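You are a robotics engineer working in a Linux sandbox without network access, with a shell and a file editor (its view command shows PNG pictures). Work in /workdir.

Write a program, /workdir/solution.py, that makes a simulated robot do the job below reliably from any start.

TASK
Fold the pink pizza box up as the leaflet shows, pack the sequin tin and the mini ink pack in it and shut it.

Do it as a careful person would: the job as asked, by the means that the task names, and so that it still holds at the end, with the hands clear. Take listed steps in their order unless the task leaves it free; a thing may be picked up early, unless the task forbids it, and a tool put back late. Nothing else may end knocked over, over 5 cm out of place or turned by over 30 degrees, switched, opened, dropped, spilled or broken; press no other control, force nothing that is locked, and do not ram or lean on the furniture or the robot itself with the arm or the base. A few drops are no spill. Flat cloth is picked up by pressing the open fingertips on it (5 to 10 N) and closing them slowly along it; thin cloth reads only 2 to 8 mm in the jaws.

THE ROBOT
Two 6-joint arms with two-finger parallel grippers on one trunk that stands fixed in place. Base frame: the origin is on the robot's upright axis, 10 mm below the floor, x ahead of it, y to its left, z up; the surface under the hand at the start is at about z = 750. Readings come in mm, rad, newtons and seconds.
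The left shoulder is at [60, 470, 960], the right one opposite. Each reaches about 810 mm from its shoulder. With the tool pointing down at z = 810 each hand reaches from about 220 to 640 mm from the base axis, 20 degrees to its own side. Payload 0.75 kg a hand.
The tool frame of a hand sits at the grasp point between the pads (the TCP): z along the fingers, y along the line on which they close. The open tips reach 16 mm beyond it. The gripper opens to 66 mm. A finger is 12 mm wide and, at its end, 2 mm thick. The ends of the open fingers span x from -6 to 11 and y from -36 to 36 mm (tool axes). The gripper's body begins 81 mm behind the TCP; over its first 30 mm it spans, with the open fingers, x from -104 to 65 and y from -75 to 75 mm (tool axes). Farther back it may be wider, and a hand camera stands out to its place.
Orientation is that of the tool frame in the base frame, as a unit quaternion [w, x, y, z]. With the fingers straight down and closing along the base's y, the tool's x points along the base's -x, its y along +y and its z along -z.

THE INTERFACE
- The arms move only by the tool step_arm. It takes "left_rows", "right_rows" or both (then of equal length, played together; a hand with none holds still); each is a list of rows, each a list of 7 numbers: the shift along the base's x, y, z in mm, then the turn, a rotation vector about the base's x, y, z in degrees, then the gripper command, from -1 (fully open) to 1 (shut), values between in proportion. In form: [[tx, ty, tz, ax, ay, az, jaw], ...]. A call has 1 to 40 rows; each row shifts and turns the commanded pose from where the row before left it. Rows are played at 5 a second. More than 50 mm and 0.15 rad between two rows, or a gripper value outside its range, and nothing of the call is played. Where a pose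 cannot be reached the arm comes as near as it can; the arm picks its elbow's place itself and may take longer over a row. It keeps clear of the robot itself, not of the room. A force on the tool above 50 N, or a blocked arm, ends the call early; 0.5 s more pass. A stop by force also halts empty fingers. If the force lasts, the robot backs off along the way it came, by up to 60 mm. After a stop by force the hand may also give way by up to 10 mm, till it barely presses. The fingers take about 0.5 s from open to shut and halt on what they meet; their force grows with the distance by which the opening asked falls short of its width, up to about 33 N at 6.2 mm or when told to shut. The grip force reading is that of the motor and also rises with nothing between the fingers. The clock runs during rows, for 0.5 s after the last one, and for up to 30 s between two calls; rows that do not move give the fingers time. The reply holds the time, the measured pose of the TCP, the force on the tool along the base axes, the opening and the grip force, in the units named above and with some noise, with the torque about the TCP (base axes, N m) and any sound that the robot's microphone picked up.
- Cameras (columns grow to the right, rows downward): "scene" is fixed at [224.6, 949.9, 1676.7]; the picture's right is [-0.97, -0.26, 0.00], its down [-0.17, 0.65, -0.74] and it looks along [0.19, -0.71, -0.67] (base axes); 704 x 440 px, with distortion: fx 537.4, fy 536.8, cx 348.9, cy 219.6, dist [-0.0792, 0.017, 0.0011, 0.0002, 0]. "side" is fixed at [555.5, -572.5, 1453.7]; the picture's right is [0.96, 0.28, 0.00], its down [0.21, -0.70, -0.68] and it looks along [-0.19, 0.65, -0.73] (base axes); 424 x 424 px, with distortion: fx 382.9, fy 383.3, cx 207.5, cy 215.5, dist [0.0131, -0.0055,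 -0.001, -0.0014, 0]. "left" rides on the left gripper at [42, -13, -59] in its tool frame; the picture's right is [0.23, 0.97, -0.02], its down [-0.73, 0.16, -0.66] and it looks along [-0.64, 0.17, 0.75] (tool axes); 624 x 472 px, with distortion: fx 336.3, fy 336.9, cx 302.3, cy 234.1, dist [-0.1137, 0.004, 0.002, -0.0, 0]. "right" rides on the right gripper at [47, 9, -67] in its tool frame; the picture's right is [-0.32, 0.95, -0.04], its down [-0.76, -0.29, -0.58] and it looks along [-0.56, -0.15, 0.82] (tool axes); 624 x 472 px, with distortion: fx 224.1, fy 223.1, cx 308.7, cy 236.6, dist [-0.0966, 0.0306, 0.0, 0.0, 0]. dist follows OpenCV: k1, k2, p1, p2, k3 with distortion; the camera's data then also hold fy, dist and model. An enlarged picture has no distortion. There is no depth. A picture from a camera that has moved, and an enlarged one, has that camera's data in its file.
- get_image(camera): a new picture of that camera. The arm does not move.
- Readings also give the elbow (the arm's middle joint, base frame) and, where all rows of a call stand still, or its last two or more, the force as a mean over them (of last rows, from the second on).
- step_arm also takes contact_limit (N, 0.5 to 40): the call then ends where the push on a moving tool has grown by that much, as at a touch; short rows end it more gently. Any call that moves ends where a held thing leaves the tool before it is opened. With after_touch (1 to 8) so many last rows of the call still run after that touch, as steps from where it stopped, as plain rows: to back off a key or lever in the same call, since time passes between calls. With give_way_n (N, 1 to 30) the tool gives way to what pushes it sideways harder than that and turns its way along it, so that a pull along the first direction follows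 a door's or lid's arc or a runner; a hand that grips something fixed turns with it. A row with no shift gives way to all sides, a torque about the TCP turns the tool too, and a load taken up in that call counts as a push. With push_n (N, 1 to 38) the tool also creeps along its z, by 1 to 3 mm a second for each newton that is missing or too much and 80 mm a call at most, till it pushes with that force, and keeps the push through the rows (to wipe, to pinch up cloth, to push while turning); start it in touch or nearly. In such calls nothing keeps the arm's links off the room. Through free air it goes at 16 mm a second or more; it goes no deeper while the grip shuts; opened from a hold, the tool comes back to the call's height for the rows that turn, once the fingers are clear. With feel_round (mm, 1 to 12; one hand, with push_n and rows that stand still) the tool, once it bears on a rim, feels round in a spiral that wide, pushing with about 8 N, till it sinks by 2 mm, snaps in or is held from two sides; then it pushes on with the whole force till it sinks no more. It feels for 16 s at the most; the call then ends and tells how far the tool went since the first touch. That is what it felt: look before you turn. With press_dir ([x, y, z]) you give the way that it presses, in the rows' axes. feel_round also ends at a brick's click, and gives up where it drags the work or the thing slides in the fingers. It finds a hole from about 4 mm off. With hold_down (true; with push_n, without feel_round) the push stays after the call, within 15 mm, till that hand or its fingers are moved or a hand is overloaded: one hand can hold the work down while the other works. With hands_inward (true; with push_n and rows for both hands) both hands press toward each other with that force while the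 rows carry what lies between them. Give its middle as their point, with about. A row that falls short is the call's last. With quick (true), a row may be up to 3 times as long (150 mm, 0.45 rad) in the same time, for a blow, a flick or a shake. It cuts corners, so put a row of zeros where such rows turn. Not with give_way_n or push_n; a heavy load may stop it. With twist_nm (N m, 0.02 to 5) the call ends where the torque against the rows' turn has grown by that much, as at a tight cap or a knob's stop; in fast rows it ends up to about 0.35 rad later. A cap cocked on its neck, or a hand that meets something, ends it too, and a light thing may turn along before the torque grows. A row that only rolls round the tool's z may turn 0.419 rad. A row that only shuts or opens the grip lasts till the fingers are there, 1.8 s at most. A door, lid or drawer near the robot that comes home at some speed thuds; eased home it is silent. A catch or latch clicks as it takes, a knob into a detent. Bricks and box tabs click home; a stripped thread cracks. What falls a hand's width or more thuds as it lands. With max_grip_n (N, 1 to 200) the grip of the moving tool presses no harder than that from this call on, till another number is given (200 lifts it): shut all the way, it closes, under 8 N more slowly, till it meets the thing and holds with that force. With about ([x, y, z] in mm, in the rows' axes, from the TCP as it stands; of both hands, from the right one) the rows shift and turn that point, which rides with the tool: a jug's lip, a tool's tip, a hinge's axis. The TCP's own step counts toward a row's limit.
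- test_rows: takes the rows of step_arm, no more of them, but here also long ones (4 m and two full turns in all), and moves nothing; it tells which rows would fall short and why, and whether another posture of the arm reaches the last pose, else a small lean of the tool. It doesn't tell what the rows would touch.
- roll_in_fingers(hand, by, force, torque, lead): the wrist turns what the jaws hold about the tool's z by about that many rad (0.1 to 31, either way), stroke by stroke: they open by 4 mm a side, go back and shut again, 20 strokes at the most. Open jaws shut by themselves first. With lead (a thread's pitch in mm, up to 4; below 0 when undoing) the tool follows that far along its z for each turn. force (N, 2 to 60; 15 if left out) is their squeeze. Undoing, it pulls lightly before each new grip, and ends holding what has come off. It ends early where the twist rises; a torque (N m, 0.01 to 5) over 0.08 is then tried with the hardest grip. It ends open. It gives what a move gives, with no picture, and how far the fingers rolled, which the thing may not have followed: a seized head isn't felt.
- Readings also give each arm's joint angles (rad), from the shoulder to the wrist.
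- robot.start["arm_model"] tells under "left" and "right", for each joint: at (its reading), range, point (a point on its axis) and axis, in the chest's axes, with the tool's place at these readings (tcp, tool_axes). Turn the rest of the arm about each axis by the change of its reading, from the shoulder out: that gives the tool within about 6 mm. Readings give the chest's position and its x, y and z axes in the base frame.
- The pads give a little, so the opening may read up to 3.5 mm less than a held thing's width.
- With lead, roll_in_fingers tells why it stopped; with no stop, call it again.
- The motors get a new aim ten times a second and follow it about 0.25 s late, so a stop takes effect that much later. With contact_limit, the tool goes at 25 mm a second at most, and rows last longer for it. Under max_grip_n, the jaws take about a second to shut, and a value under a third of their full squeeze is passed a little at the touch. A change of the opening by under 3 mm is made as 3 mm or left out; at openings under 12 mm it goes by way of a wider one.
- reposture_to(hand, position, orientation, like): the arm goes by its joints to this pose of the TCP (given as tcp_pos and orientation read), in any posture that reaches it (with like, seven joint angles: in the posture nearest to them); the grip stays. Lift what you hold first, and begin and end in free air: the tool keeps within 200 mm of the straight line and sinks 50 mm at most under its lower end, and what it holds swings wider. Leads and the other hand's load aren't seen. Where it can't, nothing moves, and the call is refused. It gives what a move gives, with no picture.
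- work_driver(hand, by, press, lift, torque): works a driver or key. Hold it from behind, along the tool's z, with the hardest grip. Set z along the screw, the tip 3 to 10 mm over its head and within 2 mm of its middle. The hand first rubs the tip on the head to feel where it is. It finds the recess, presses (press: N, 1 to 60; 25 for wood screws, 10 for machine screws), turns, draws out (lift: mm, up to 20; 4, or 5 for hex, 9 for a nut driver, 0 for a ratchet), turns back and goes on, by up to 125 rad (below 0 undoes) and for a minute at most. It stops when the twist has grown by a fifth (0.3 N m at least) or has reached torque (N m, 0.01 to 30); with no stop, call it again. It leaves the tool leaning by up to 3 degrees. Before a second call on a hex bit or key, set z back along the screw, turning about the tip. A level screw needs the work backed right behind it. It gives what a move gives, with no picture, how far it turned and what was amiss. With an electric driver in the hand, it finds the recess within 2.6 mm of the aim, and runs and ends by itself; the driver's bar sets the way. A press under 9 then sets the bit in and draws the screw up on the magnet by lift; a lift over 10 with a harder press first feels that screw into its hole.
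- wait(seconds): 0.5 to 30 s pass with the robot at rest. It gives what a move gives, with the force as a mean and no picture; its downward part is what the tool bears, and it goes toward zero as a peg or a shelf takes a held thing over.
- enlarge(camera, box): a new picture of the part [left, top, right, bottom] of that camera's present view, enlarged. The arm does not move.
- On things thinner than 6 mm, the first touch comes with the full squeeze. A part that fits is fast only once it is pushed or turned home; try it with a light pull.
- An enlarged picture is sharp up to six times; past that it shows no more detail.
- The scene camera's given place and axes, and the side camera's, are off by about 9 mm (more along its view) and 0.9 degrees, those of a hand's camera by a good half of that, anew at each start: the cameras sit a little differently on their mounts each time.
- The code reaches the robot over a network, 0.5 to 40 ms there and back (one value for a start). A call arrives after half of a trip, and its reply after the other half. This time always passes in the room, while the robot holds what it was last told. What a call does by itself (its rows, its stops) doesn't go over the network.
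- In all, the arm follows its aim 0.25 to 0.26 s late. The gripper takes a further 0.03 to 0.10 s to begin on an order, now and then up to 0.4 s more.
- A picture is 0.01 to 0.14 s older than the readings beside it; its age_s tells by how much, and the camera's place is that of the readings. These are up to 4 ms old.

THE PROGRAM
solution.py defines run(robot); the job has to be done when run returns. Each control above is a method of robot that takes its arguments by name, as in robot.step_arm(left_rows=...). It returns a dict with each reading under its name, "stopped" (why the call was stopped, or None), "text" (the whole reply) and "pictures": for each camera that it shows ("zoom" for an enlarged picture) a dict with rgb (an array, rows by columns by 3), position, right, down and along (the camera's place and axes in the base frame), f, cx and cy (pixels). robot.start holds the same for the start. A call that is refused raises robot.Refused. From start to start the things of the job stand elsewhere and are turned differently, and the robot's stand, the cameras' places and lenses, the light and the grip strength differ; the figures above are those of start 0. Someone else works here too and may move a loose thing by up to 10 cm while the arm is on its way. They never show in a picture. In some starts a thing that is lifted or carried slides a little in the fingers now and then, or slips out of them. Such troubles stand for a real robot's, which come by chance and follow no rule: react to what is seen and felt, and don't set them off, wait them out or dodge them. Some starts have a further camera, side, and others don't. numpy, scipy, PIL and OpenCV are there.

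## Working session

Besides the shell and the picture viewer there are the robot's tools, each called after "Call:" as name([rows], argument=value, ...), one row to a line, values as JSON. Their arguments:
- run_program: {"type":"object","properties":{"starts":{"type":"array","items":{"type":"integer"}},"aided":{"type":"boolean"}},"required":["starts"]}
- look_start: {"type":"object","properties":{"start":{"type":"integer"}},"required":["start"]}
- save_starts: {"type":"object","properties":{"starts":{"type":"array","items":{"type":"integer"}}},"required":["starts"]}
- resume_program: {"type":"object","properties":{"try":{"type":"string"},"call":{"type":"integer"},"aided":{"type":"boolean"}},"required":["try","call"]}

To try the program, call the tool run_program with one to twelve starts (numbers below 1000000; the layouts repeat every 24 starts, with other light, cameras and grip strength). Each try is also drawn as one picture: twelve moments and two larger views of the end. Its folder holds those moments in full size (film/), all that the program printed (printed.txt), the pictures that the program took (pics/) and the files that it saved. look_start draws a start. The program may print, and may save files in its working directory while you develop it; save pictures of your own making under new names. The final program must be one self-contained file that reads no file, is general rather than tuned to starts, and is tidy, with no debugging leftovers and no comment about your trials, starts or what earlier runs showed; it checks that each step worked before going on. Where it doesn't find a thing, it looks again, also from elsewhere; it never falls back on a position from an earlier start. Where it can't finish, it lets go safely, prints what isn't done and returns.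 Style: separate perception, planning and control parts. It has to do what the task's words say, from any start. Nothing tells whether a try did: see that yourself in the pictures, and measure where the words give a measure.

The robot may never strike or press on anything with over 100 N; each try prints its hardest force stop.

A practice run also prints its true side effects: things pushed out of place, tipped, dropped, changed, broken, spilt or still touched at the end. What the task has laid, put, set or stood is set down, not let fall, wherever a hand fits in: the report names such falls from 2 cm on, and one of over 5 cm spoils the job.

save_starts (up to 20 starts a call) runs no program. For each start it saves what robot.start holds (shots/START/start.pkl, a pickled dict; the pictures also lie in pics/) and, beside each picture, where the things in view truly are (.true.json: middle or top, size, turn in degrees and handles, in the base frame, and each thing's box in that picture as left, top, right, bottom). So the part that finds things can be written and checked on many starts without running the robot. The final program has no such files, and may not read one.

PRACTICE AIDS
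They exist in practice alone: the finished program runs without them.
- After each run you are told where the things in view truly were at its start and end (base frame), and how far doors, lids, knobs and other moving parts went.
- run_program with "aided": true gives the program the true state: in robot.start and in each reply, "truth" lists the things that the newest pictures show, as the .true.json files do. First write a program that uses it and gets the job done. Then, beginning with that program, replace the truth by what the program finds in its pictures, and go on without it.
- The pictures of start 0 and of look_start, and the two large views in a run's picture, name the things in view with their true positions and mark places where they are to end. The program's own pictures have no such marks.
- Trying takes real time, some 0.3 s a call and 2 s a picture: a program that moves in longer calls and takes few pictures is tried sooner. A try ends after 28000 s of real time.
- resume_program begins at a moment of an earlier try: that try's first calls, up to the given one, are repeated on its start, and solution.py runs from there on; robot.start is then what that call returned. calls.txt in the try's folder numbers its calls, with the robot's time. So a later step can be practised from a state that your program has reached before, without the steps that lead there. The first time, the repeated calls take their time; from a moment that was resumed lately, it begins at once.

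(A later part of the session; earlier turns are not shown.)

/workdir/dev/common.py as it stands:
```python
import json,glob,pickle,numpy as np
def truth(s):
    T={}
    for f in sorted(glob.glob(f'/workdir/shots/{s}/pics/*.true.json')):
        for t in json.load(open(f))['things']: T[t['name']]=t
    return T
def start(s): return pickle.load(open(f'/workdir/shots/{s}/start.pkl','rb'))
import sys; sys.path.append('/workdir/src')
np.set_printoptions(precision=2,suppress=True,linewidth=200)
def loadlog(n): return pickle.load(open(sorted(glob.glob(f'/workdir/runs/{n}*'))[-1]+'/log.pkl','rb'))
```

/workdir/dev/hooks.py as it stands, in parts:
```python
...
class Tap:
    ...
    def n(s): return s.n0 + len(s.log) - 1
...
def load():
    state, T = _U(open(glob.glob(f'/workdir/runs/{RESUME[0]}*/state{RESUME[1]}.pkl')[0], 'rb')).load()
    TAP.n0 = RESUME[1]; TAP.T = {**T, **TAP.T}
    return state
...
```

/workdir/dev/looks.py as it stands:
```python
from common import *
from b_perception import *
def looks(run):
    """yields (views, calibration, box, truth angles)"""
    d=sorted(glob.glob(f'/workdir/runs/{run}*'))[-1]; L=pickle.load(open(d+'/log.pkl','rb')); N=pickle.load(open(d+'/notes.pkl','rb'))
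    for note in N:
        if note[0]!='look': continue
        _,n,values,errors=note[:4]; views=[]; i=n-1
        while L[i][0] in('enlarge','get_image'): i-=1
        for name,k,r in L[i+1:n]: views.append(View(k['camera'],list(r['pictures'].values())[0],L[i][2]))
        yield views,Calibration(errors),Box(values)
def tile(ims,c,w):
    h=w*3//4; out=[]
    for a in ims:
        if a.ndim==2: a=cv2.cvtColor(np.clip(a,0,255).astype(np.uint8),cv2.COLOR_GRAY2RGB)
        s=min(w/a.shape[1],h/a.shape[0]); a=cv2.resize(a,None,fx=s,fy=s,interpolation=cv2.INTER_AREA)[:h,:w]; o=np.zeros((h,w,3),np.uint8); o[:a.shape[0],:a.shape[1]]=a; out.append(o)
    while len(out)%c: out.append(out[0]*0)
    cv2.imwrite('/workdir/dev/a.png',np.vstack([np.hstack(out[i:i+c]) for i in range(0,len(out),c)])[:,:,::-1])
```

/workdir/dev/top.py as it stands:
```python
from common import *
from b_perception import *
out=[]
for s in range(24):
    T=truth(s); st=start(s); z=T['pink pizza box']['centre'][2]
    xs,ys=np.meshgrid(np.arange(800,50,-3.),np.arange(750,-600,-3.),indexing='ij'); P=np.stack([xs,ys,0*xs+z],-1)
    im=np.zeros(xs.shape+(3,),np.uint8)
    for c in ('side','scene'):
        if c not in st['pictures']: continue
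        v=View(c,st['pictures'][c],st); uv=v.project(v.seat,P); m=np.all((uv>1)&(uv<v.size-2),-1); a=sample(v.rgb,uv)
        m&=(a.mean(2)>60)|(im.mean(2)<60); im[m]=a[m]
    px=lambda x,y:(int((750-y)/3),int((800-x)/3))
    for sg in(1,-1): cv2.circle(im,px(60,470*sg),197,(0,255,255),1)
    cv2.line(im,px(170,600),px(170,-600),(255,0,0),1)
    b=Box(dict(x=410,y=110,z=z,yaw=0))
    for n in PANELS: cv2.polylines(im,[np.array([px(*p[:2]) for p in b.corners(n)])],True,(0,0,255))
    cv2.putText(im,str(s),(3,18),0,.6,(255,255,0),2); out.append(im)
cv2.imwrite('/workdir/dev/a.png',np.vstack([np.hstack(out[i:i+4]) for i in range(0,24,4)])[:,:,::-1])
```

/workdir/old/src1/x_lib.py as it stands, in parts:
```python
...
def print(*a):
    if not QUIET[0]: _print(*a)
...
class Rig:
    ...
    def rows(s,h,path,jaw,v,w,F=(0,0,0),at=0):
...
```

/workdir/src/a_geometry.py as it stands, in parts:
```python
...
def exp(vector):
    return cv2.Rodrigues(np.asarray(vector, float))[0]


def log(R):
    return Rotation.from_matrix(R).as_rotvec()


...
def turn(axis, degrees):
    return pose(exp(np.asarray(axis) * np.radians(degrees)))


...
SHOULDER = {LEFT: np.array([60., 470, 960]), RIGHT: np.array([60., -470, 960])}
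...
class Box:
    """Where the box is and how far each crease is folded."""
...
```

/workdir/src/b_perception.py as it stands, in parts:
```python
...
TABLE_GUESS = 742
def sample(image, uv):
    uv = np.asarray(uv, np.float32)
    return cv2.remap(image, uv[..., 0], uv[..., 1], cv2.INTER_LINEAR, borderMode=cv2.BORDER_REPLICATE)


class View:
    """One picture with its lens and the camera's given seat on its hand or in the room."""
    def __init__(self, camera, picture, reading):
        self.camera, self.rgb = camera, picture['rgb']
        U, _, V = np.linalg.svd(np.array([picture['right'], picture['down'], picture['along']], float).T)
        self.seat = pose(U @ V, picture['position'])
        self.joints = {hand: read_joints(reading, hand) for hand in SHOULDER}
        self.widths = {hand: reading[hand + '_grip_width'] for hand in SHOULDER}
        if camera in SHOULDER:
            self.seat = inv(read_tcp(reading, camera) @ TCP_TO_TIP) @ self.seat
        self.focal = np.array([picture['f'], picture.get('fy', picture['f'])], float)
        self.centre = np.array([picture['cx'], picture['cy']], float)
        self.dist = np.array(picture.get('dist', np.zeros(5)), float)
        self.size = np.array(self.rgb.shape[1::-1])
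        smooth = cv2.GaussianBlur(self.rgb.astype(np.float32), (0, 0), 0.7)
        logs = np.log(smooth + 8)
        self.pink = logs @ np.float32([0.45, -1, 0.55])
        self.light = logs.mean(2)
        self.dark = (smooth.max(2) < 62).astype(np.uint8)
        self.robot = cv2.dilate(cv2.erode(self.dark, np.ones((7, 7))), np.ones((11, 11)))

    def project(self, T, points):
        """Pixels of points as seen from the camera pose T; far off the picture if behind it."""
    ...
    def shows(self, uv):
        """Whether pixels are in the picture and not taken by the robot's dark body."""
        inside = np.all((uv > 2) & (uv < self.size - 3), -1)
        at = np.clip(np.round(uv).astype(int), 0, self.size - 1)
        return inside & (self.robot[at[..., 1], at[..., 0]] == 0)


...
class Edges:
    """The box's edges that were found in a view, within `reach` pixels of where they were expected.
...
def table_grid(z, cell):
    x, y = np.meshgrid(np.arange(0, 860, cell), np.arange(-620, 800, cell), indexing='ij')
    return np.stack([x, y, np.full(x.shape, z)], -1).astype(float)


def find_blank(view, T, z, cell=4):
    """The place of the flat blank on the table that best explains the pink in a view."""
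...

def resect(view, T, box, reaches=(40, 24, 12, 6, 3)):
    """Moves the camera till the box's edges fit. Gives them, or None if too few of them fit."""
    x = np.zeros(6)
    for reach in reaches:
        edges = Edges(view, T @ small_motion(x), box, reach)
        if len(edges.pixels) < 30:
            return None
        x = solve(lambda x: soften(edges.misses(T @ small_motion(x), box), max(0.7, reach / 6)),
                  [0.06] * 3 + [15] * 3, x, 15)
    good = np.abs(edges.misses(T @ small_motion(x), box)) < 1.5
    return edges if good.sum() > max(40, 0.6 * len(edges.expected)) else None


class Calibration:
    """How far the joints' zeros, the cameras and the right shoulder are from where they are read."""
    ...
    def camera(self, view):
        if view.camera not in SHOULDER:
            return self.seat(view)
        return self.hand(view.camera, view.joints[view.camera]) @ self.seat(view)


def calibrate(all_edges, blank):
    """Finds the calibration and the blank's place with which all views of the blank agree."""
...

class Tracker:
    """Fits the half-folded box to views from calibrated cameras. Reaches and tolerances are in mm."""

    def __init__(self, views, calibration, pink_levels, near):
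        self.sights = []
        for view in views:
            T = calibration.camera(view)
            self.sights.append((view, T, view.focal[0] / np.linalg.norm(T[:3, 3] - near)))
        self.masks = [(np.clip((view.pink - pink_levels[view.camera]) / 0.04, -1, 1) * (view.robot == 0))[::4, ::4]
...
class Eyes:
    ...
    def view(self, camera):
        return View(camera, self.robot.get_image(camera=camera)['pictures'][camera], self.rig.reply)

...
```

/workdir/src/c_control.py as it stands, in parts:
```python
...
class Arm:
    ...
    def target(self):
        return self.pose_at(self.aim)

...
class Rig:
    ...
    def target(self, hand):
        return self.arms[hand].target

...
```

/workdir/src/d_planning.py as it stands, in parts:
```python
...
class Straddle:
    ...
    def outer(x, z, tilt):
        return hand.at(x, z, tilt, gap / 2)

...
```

View /workdir/start0/pics/000_scene.png

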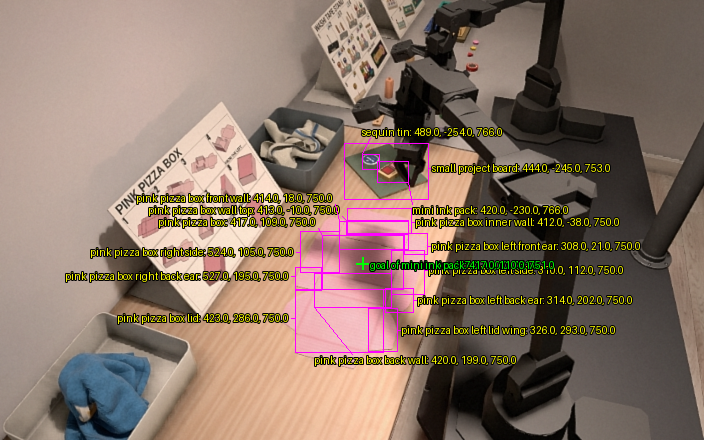

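```bash
cd /workdir/dev && python top.py && python -c "
import cv2; a=cv2.imread('a.png'); print(a.shape)"
```

```text
(1500, 1800, 3)
```

View /workdir/dev/a.png

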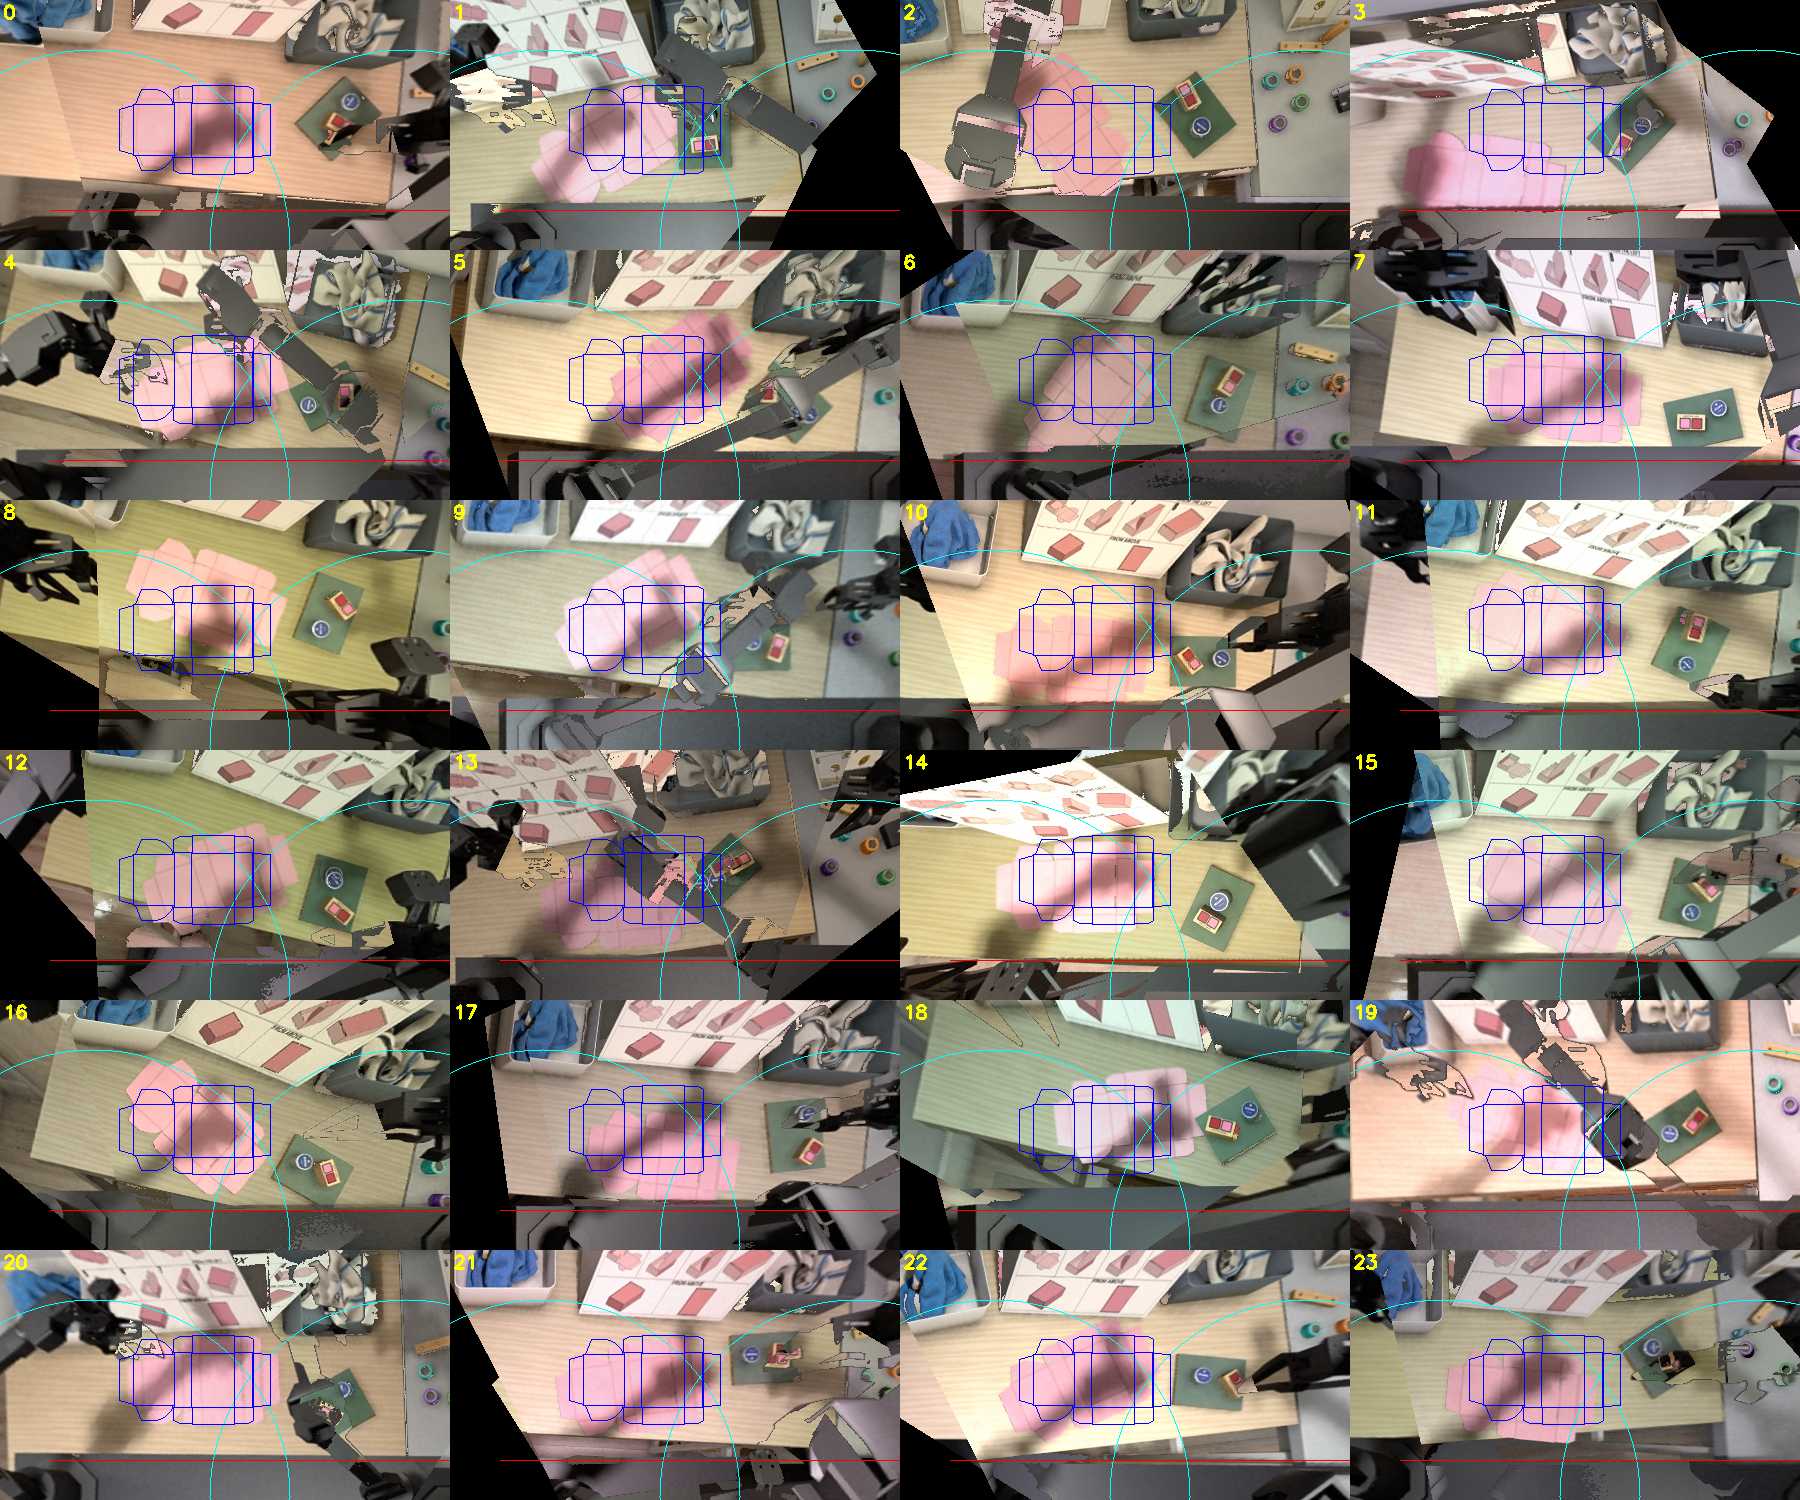

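```bash
cd /workdir && python - <<'E'
import re
p='src/b_perception.py'; s=open(p).read()
s=s.replace('''class Tracker:''','''class Survey:
    """Collects views of the flat blank, which serves as the calibration target."""

    def __init__(self):
        self.calibration, self.blank, self.found = Calibration(), None, []

    def count(self, camera):
        return sum(edges.view.camera == camera for edges in self.found)

    def add(self, view):
        T, known = self.calibration.camera(view), self.count(view.camera)
        on_hand = view.camera in SHOULDER
        blank = find_blank(view, T, TABLE_GUESS) if on_hand and not known else self.blank
        edges = resect(view, T, blank, (40, 24, 12, 6, 3) if on_hand else (70, 40, 20, 10, 5, 3))
        if edges:
            self.found.append(edges)
            self.blank = self.blank or blank
            if on_hand and known in (0, 2):
                self.adjust()

    def adjust(self):
        self.calibration, self.blank = calibrate(self.found, self.blank)

    def pink_levels(self):
        """For each camera, the pinkness midway between the card's and the table's."""
        levels = {}
        for edges in self.found:
            across = edges.pixels + 4 * np.multiply.outer([1, -1], edges.normal)
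            levels.setdefault(edges.view.camera, []).extend(sample(edges.view.pink, across).mean(0))
        return {camera: np.median(values) for camera, values in levels.items()}


class Tracker:''',1)
s=s.replace("def resect(view, T, box, reaches=(40, 24, 12, 6, 3)):","def resect(view, T, box, reaches):")
s=s.replace("""        logs = np.log(smooth + 8)
        self.pink = logs @ np.float32([0.45, -1, 0.55])
        self.light = logs.mean(2)
        self.dark = (smooth.max(2) < 62).astype(np.uint8)
        self.robot = cv2.dilate(cv2.erode(self.dark, np.ones((7, 7))), np.ones((11, 11)))""","""        self.logs = np.log(smooth + 8)
        self.pink = self.logs @ np.float32([0.45, -1, 0.55])
        self.light = self.logs.mean(2)
        dark = (smooth.max(2) < 62).astype(np.uint8)
        self.robot = cv2.dilate(cv2.erode(dark, np.ones((7, 7))), np.ones((11, 11)))""")
open(p,'w').write(s)
E
cat > dev/sv.py <<'E'
from looks import *
import time,os
def log_views(L):
    last=L[0][2]
    for name,k,r in L[1:]:
        if name in('enlarge','get_image'): yield View(k['camera'],list(r['pictures'].values())[0],last)
        else: last=r
def survey(run,n=18):
    L=loadlog(run); s=Survey(); vs=list(log_views(L))
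    if run.startswith('030'): vs=[v for (v,c) in zip(vs,[l for l in L if l[0] in('enlarge','get_image')]) if c[0]=='get_image']; vs=vs[2:]+vs[:2]
    for v in vs[:n]: s.add(v)
    s.adjust(); return s,vs[:n],L
if __name__=='__main__':
    out={}
    for run in sys.argv[1:]:
        t=time.time(); s,vs,L=survey(run); print(run,len(s.found),{k:round(s.blank[k],1) for k in('x','y','z','yaw')},s.pink_levels(),time.time()-t); out[run]=(s.calibration.errors,s.blank.values)
    pickle.dump(out,open('sv.pkl','wb'))
E
rm dev/c2.pkl; cd dev; python sv.py 031 030_start7 030_start12
```

```text
031 18 {'x': np.float64(419.4), 'y': np.float64(104.7), 'z': np.float64(749.3), 'yaw': np.float64(-2.2)} {'left': np.float32(0.018718824), 'right': np.float32(0.026889173), 'scene': np.float32(0.061112773), 'side': np.float32(0.08083848)} 8.650930166244507
030_start7 18 {'x': np.float64(362.7), 'y': np.float64(45.7), 'z': np.float64(741.6), 'yaw': np.float64(-3.0)} {'left': np.float32(-0.0021963157), 'right': np.float32(0.10093306), 'scene': np.float32(0.05805805), 'side': np.float32(0.12269828)} 8.96382474899292
030_start12 18 {'x': np.float64(422.6), 'y': np.float64(37.9), 'z': np.float64(746.6), 'yaw': np.float64(17.2)} {'left': np.float32(-0.016733885), 'right': np.float32(-0.0011794269), 'scene': np.float32(-0.06602265), 'side': np.float32(0.044237554)} 7.617531061172485
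```

```bash
cd /workdir/dev && cat > m1.py <<'E'
from sv import *
import warnings; warnings.simplefilter('ignore')
S=pickle.load(open('sv.pkl','rb')); rows=[]
for run,(err,val) in S.items():
    L=loadlog(run); cal,box=Calibration(err),Box(val)
    vs=[v for v,c in zip(log_views(L),[l for l in L if l[0] in('enlarge','get_image')]) if c[0]=='get_image'][:18]
    g=table_grid(box['z']-.8,3)[40:260,60:400]; M=[];E=[]
    for v in vs:
        if v.camera=='side': continue
        T=cal.camera(v); uv=v.project(T,g); d=np.linalg.norm(g-T[:3,3],axis=-1)
        res=d*d/(T[2,3]-box['z'])/v.focal[0]
        ok=v.shows(uv)&(res<6); a=sample(v.logs,uv)
        e=Edges(v,T,box,3); ref=np.median(sample(v.logs,(e.pixels+6*e.normal)[None])[0],0)
        a=a-ref; a[~ok]=np.nan; M.append(a)
        E.append(np.stack([np.roll(a,-1,k)-np.roll(a,1,k) for k in(0,1)],-1))
    m=np.nanmedian(M,0); e=np.sqrt((np.nanmedian(E,0)**2).sum((2,3))); n=np.isfinite(M).all(-1).sum(0)
    ims=[np.exp(m)*170,np.repeat(e[...,None],3,2)*600,np.repeat(n[...,None],3,2)*15]
    rows.append(np.hstack([np.nan_to_num(np.clip(i,0,255))[::-1,::-1] for i in ims]))
cv2.imwrite('a.png',cv2.resize(np.vstack(rows).astype(np.uint8),None,fx=1.6,fy=1.6)[:,:,::-1])
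E
python m1.py
```

```text
(no output)
```

View /workdir/dev/a.png

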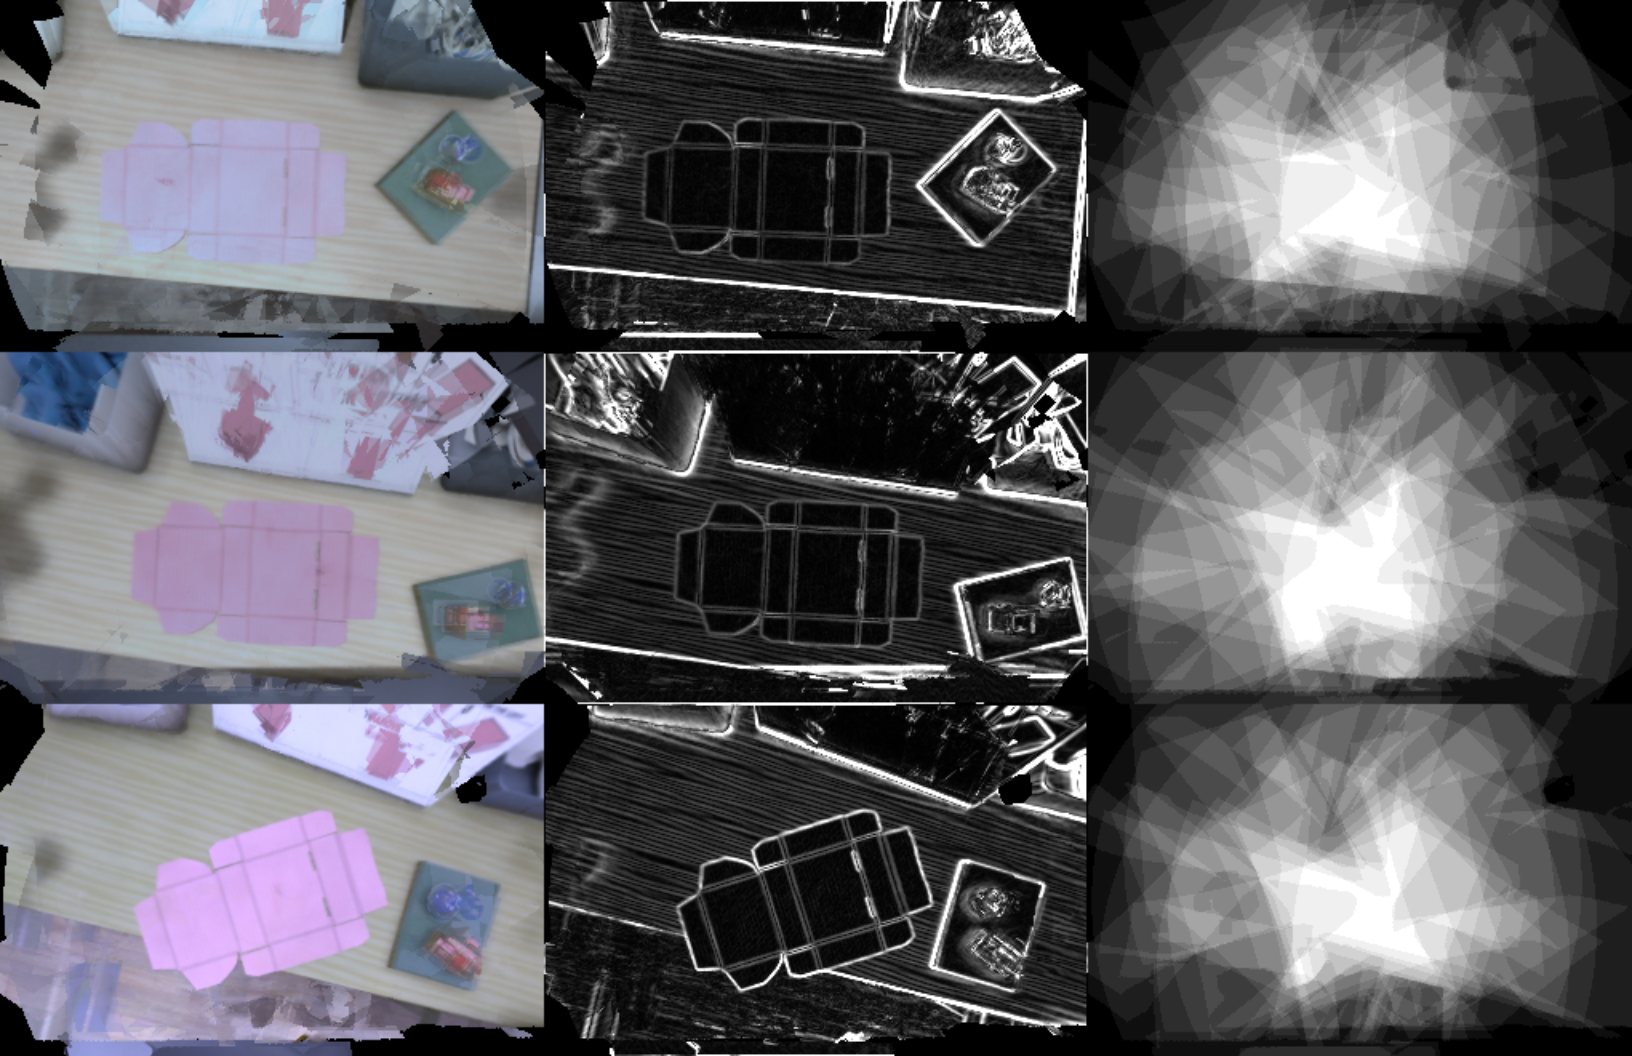

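```bash
cd /workdir/dev && cat > m2.py <<'E'
from looks import *
ims=[]
for s in range(24):
    st=start(s); best=None
    for c in st['pictures']:
        T={t['name']:t for t in json.load(open(f'/workdir/shots/{s}/pics/000_{c}.true.json'))['things']}
        if 'sequin tin' in T and 'mini ink pack' in T and 'box' in T['sequin tin'] and 'box' in T['mini ink pack']:
            b=np.array([T[n]['box'] for n in('sequin tin','mini ink pack')]); a=((b[:,2]-b[:,0])*(b[:,3]-b[:,1])).min()
            if best is None or a>best[0]: best=(a,c,b)
    if best is None: continue
    _,c,b=best; l,t=np.maximum(b[:,:2].min(0)-8,0); r,bo=b[:,2:].max(0)+8
    im=st['pictures'][c]['rgb'][t:bo,l:r]; ims.append(cv2.resize(im,None,fx=6,fy=6,interpolation=cv2.INTER_CUBIC))
    T=truth(s); a,b=T['sequin tin'],T['mini ink pack']; d=(turn(Z,-b['yaw'])[:2,:2]@(np.array(a['centre'])-b['centre'])[:2])
    print(s,a['centre'][:2],a['size'][1:],b['centre'][:2],b['size'],b['yaw'],'gap %.0f'%(np.linalg.norm(np.maximum(np.abs(d)-np.array(b['size'][:2])/2,0))-a['size'][0]/2),np.round(d),T['small project board']['size'])
tile(ims,6,260)
E
python m2.py | sed 's/\.0//g; s/,//g'
```

```text
0 [489 -254] [49 17] [420 -230] [80 44 17] -120 gap 25 [-14.  72.] [156 201 8]
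1 [458 -25] [53 16] [357 -21] [78 43 17] 96 gap 52 [ -15. -100.] [157 209 8]Traceback (most recent call last):
  File "/workdir/dev/m2.py", line 14, in <module>
    print(s,a['centre'][:2],a['size'][1:],b['centre'][:2],b['size'],b['yaw'],'gap %.0f'%(np.linalg.norm(np.maximum(np.abs(d)-np.array(b['size'][:2])/2,0))-a['size'][0]/2),np.round(d),T['small project board']['size'])
                                                                                                                                                                                       ~^^^^^^^^^^^^^^^^^^^^^^^
KeyError: 'small project board'
```

View /workdir/dev/a.png

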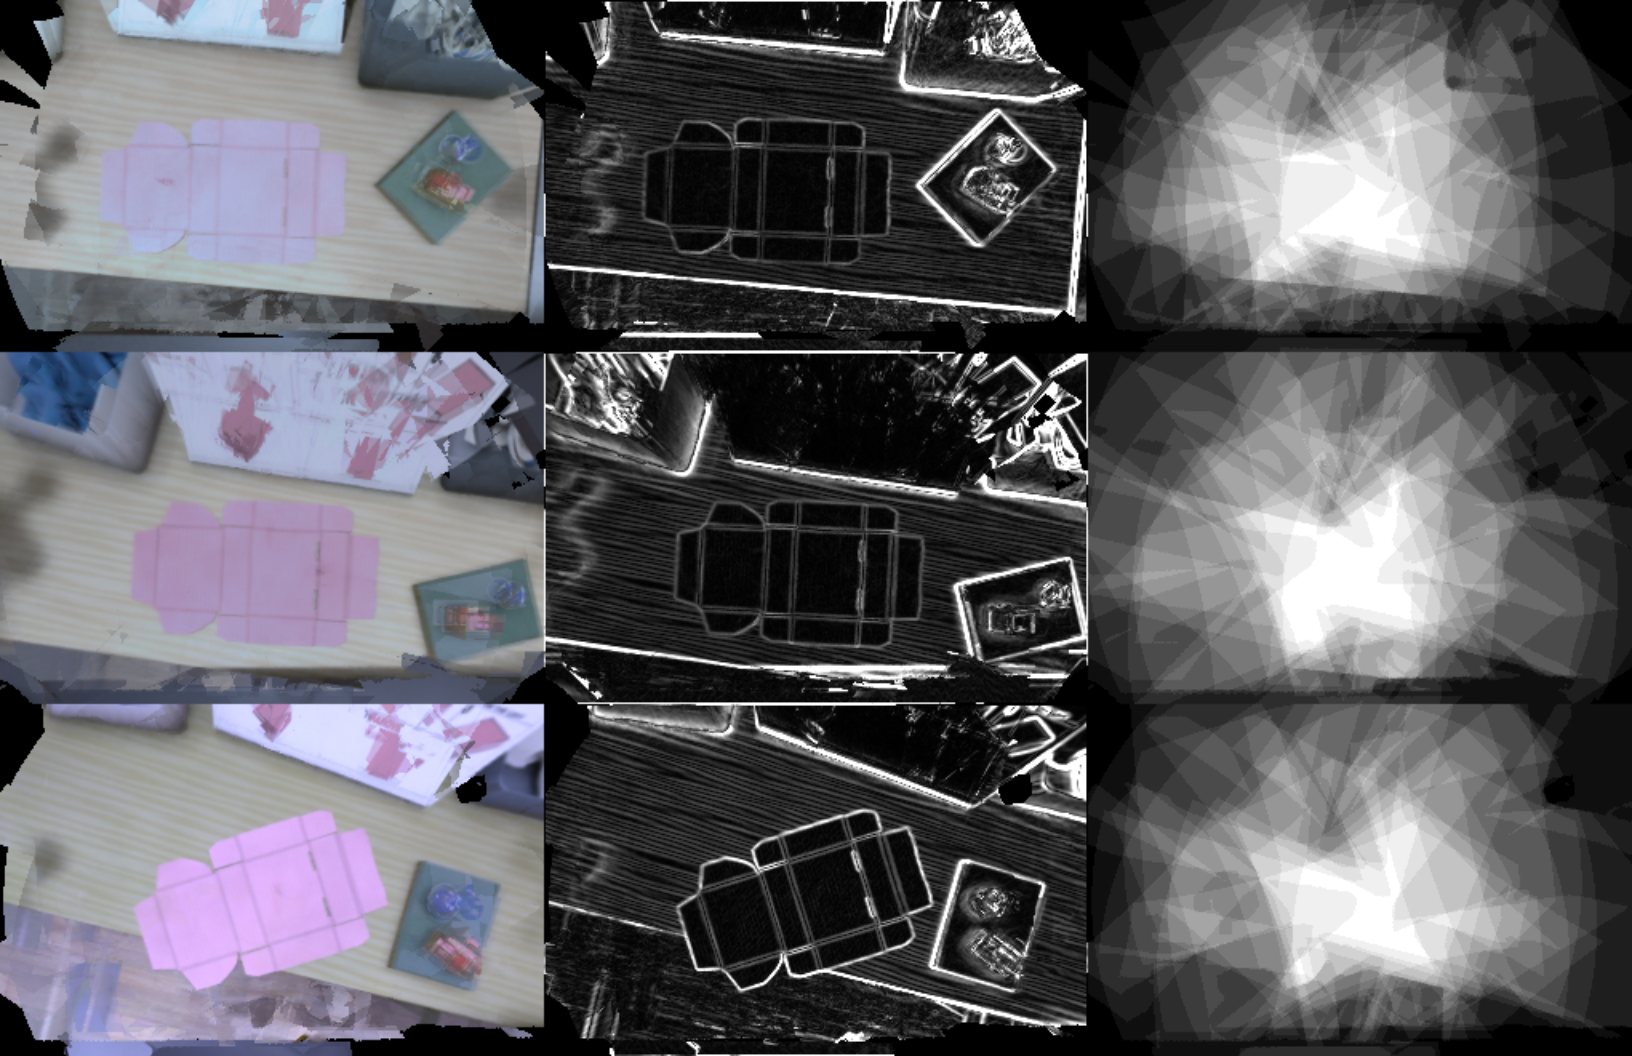

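```bash
cd /workdir/dev && sed -i "s/T\['small project board'\]\['size'\]/[(n[:9],t['size'][:2]) for n,t in T.items() if 'board' in n]/" m2.py && python m2.py | sed 's/\.0//g; s/[,\.()]//g; s/\[//g; s/\]//g; s/  */ /g'
```

```text
0 489 -254 49 17 420 -230 80 44 17 -120 gap 25 -14 72 'small pro' 156 201
1 458 -25 53 16 357 -21 78 43 17 96 gap 52 -15 -100 'small pro' 157 209
2 396 -136 54 16 486 -98 79 43 16 29 gap 31 -97 10 
3 439 -166 50 17 380 -105 75 41 17 153 gap 18 -80 28 'small pro' 158 208
4 320 -190 47 16 387 -260 76 42 18 1 gap 34 -66 71 'small pro' 140 191
5 299 -280 53 16 369 -191 81 45 17 -1 gap 47 -68 -90 'small pro' 155 203
6 301 -170 47 16 372 -205 81 45 16 147 gap 15 79 9 'small pro' 152 205
7 318 -362 48 17 277 -282 81 45 16 89 gap 20 -79 -42 'small pro' 148 213
8 405 -165 49 17 472 -229 75 41 16 -143 gap 46 15 -91 'small pro' 141 206
9 359 -158 51 15 338 -232 76 42 18 -20 gap 30 -6 77 'small pro' 152 203
10 311 -204 50 16 307 -111 74 41 17 -144 gap 34 51 78 'small pro' 151 194
11 299 -220 46 17 403 -251 78 43 17 -15 gap 46 -108 3 'small pro' 160 190
12 403 -241 50 16 312 -253 80 44 18 52 gap 24 65 -64 'small pro' 158 207
13 397 -33 53 16 448 -100 77 42 17 -62 gap 18 -83 -14 'small pro' 139 205
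14 368 -232 54 16 313 -201 74 41 17 -121 gap 16 -2 63 'small pro' 143 214
15 308 -245 51 15 380 -286 79 43 17 -137 gap 32 25 -79 'small pro' 161 190
16 312 -162 49 15 279 -236 72 40 17 18 gap 20 54 60 
17 443 -301 50 16 332 -324 72 40 17 147 gap 50 -81 -80 'small pro' 162 212
18 440 -311 48 17 393 -227 80 44 16 -105 gap 30 69 67 'small pro' 154 188
19 405 -235 48 15 444 -311 73 41 17 141 gap 20 78 -35 'small pro' 147 202
20 392 -278 46 15 327 -217 74 41 18 60 gap 43 -20 -87 'small pro' 162 197
21 475 -112 49 16 481 -212 77 43 17 -95 gap 36 -99 -15 'small pro' 147 198
22 430 -89 47 15 407 -179 72 40 18 -147 gap 30 -68 -63 'small pro' 150 193
23 513 -149 52 15 452 -231 78 43 17 13 gap 33 78 66 'small pro' 158 194
```

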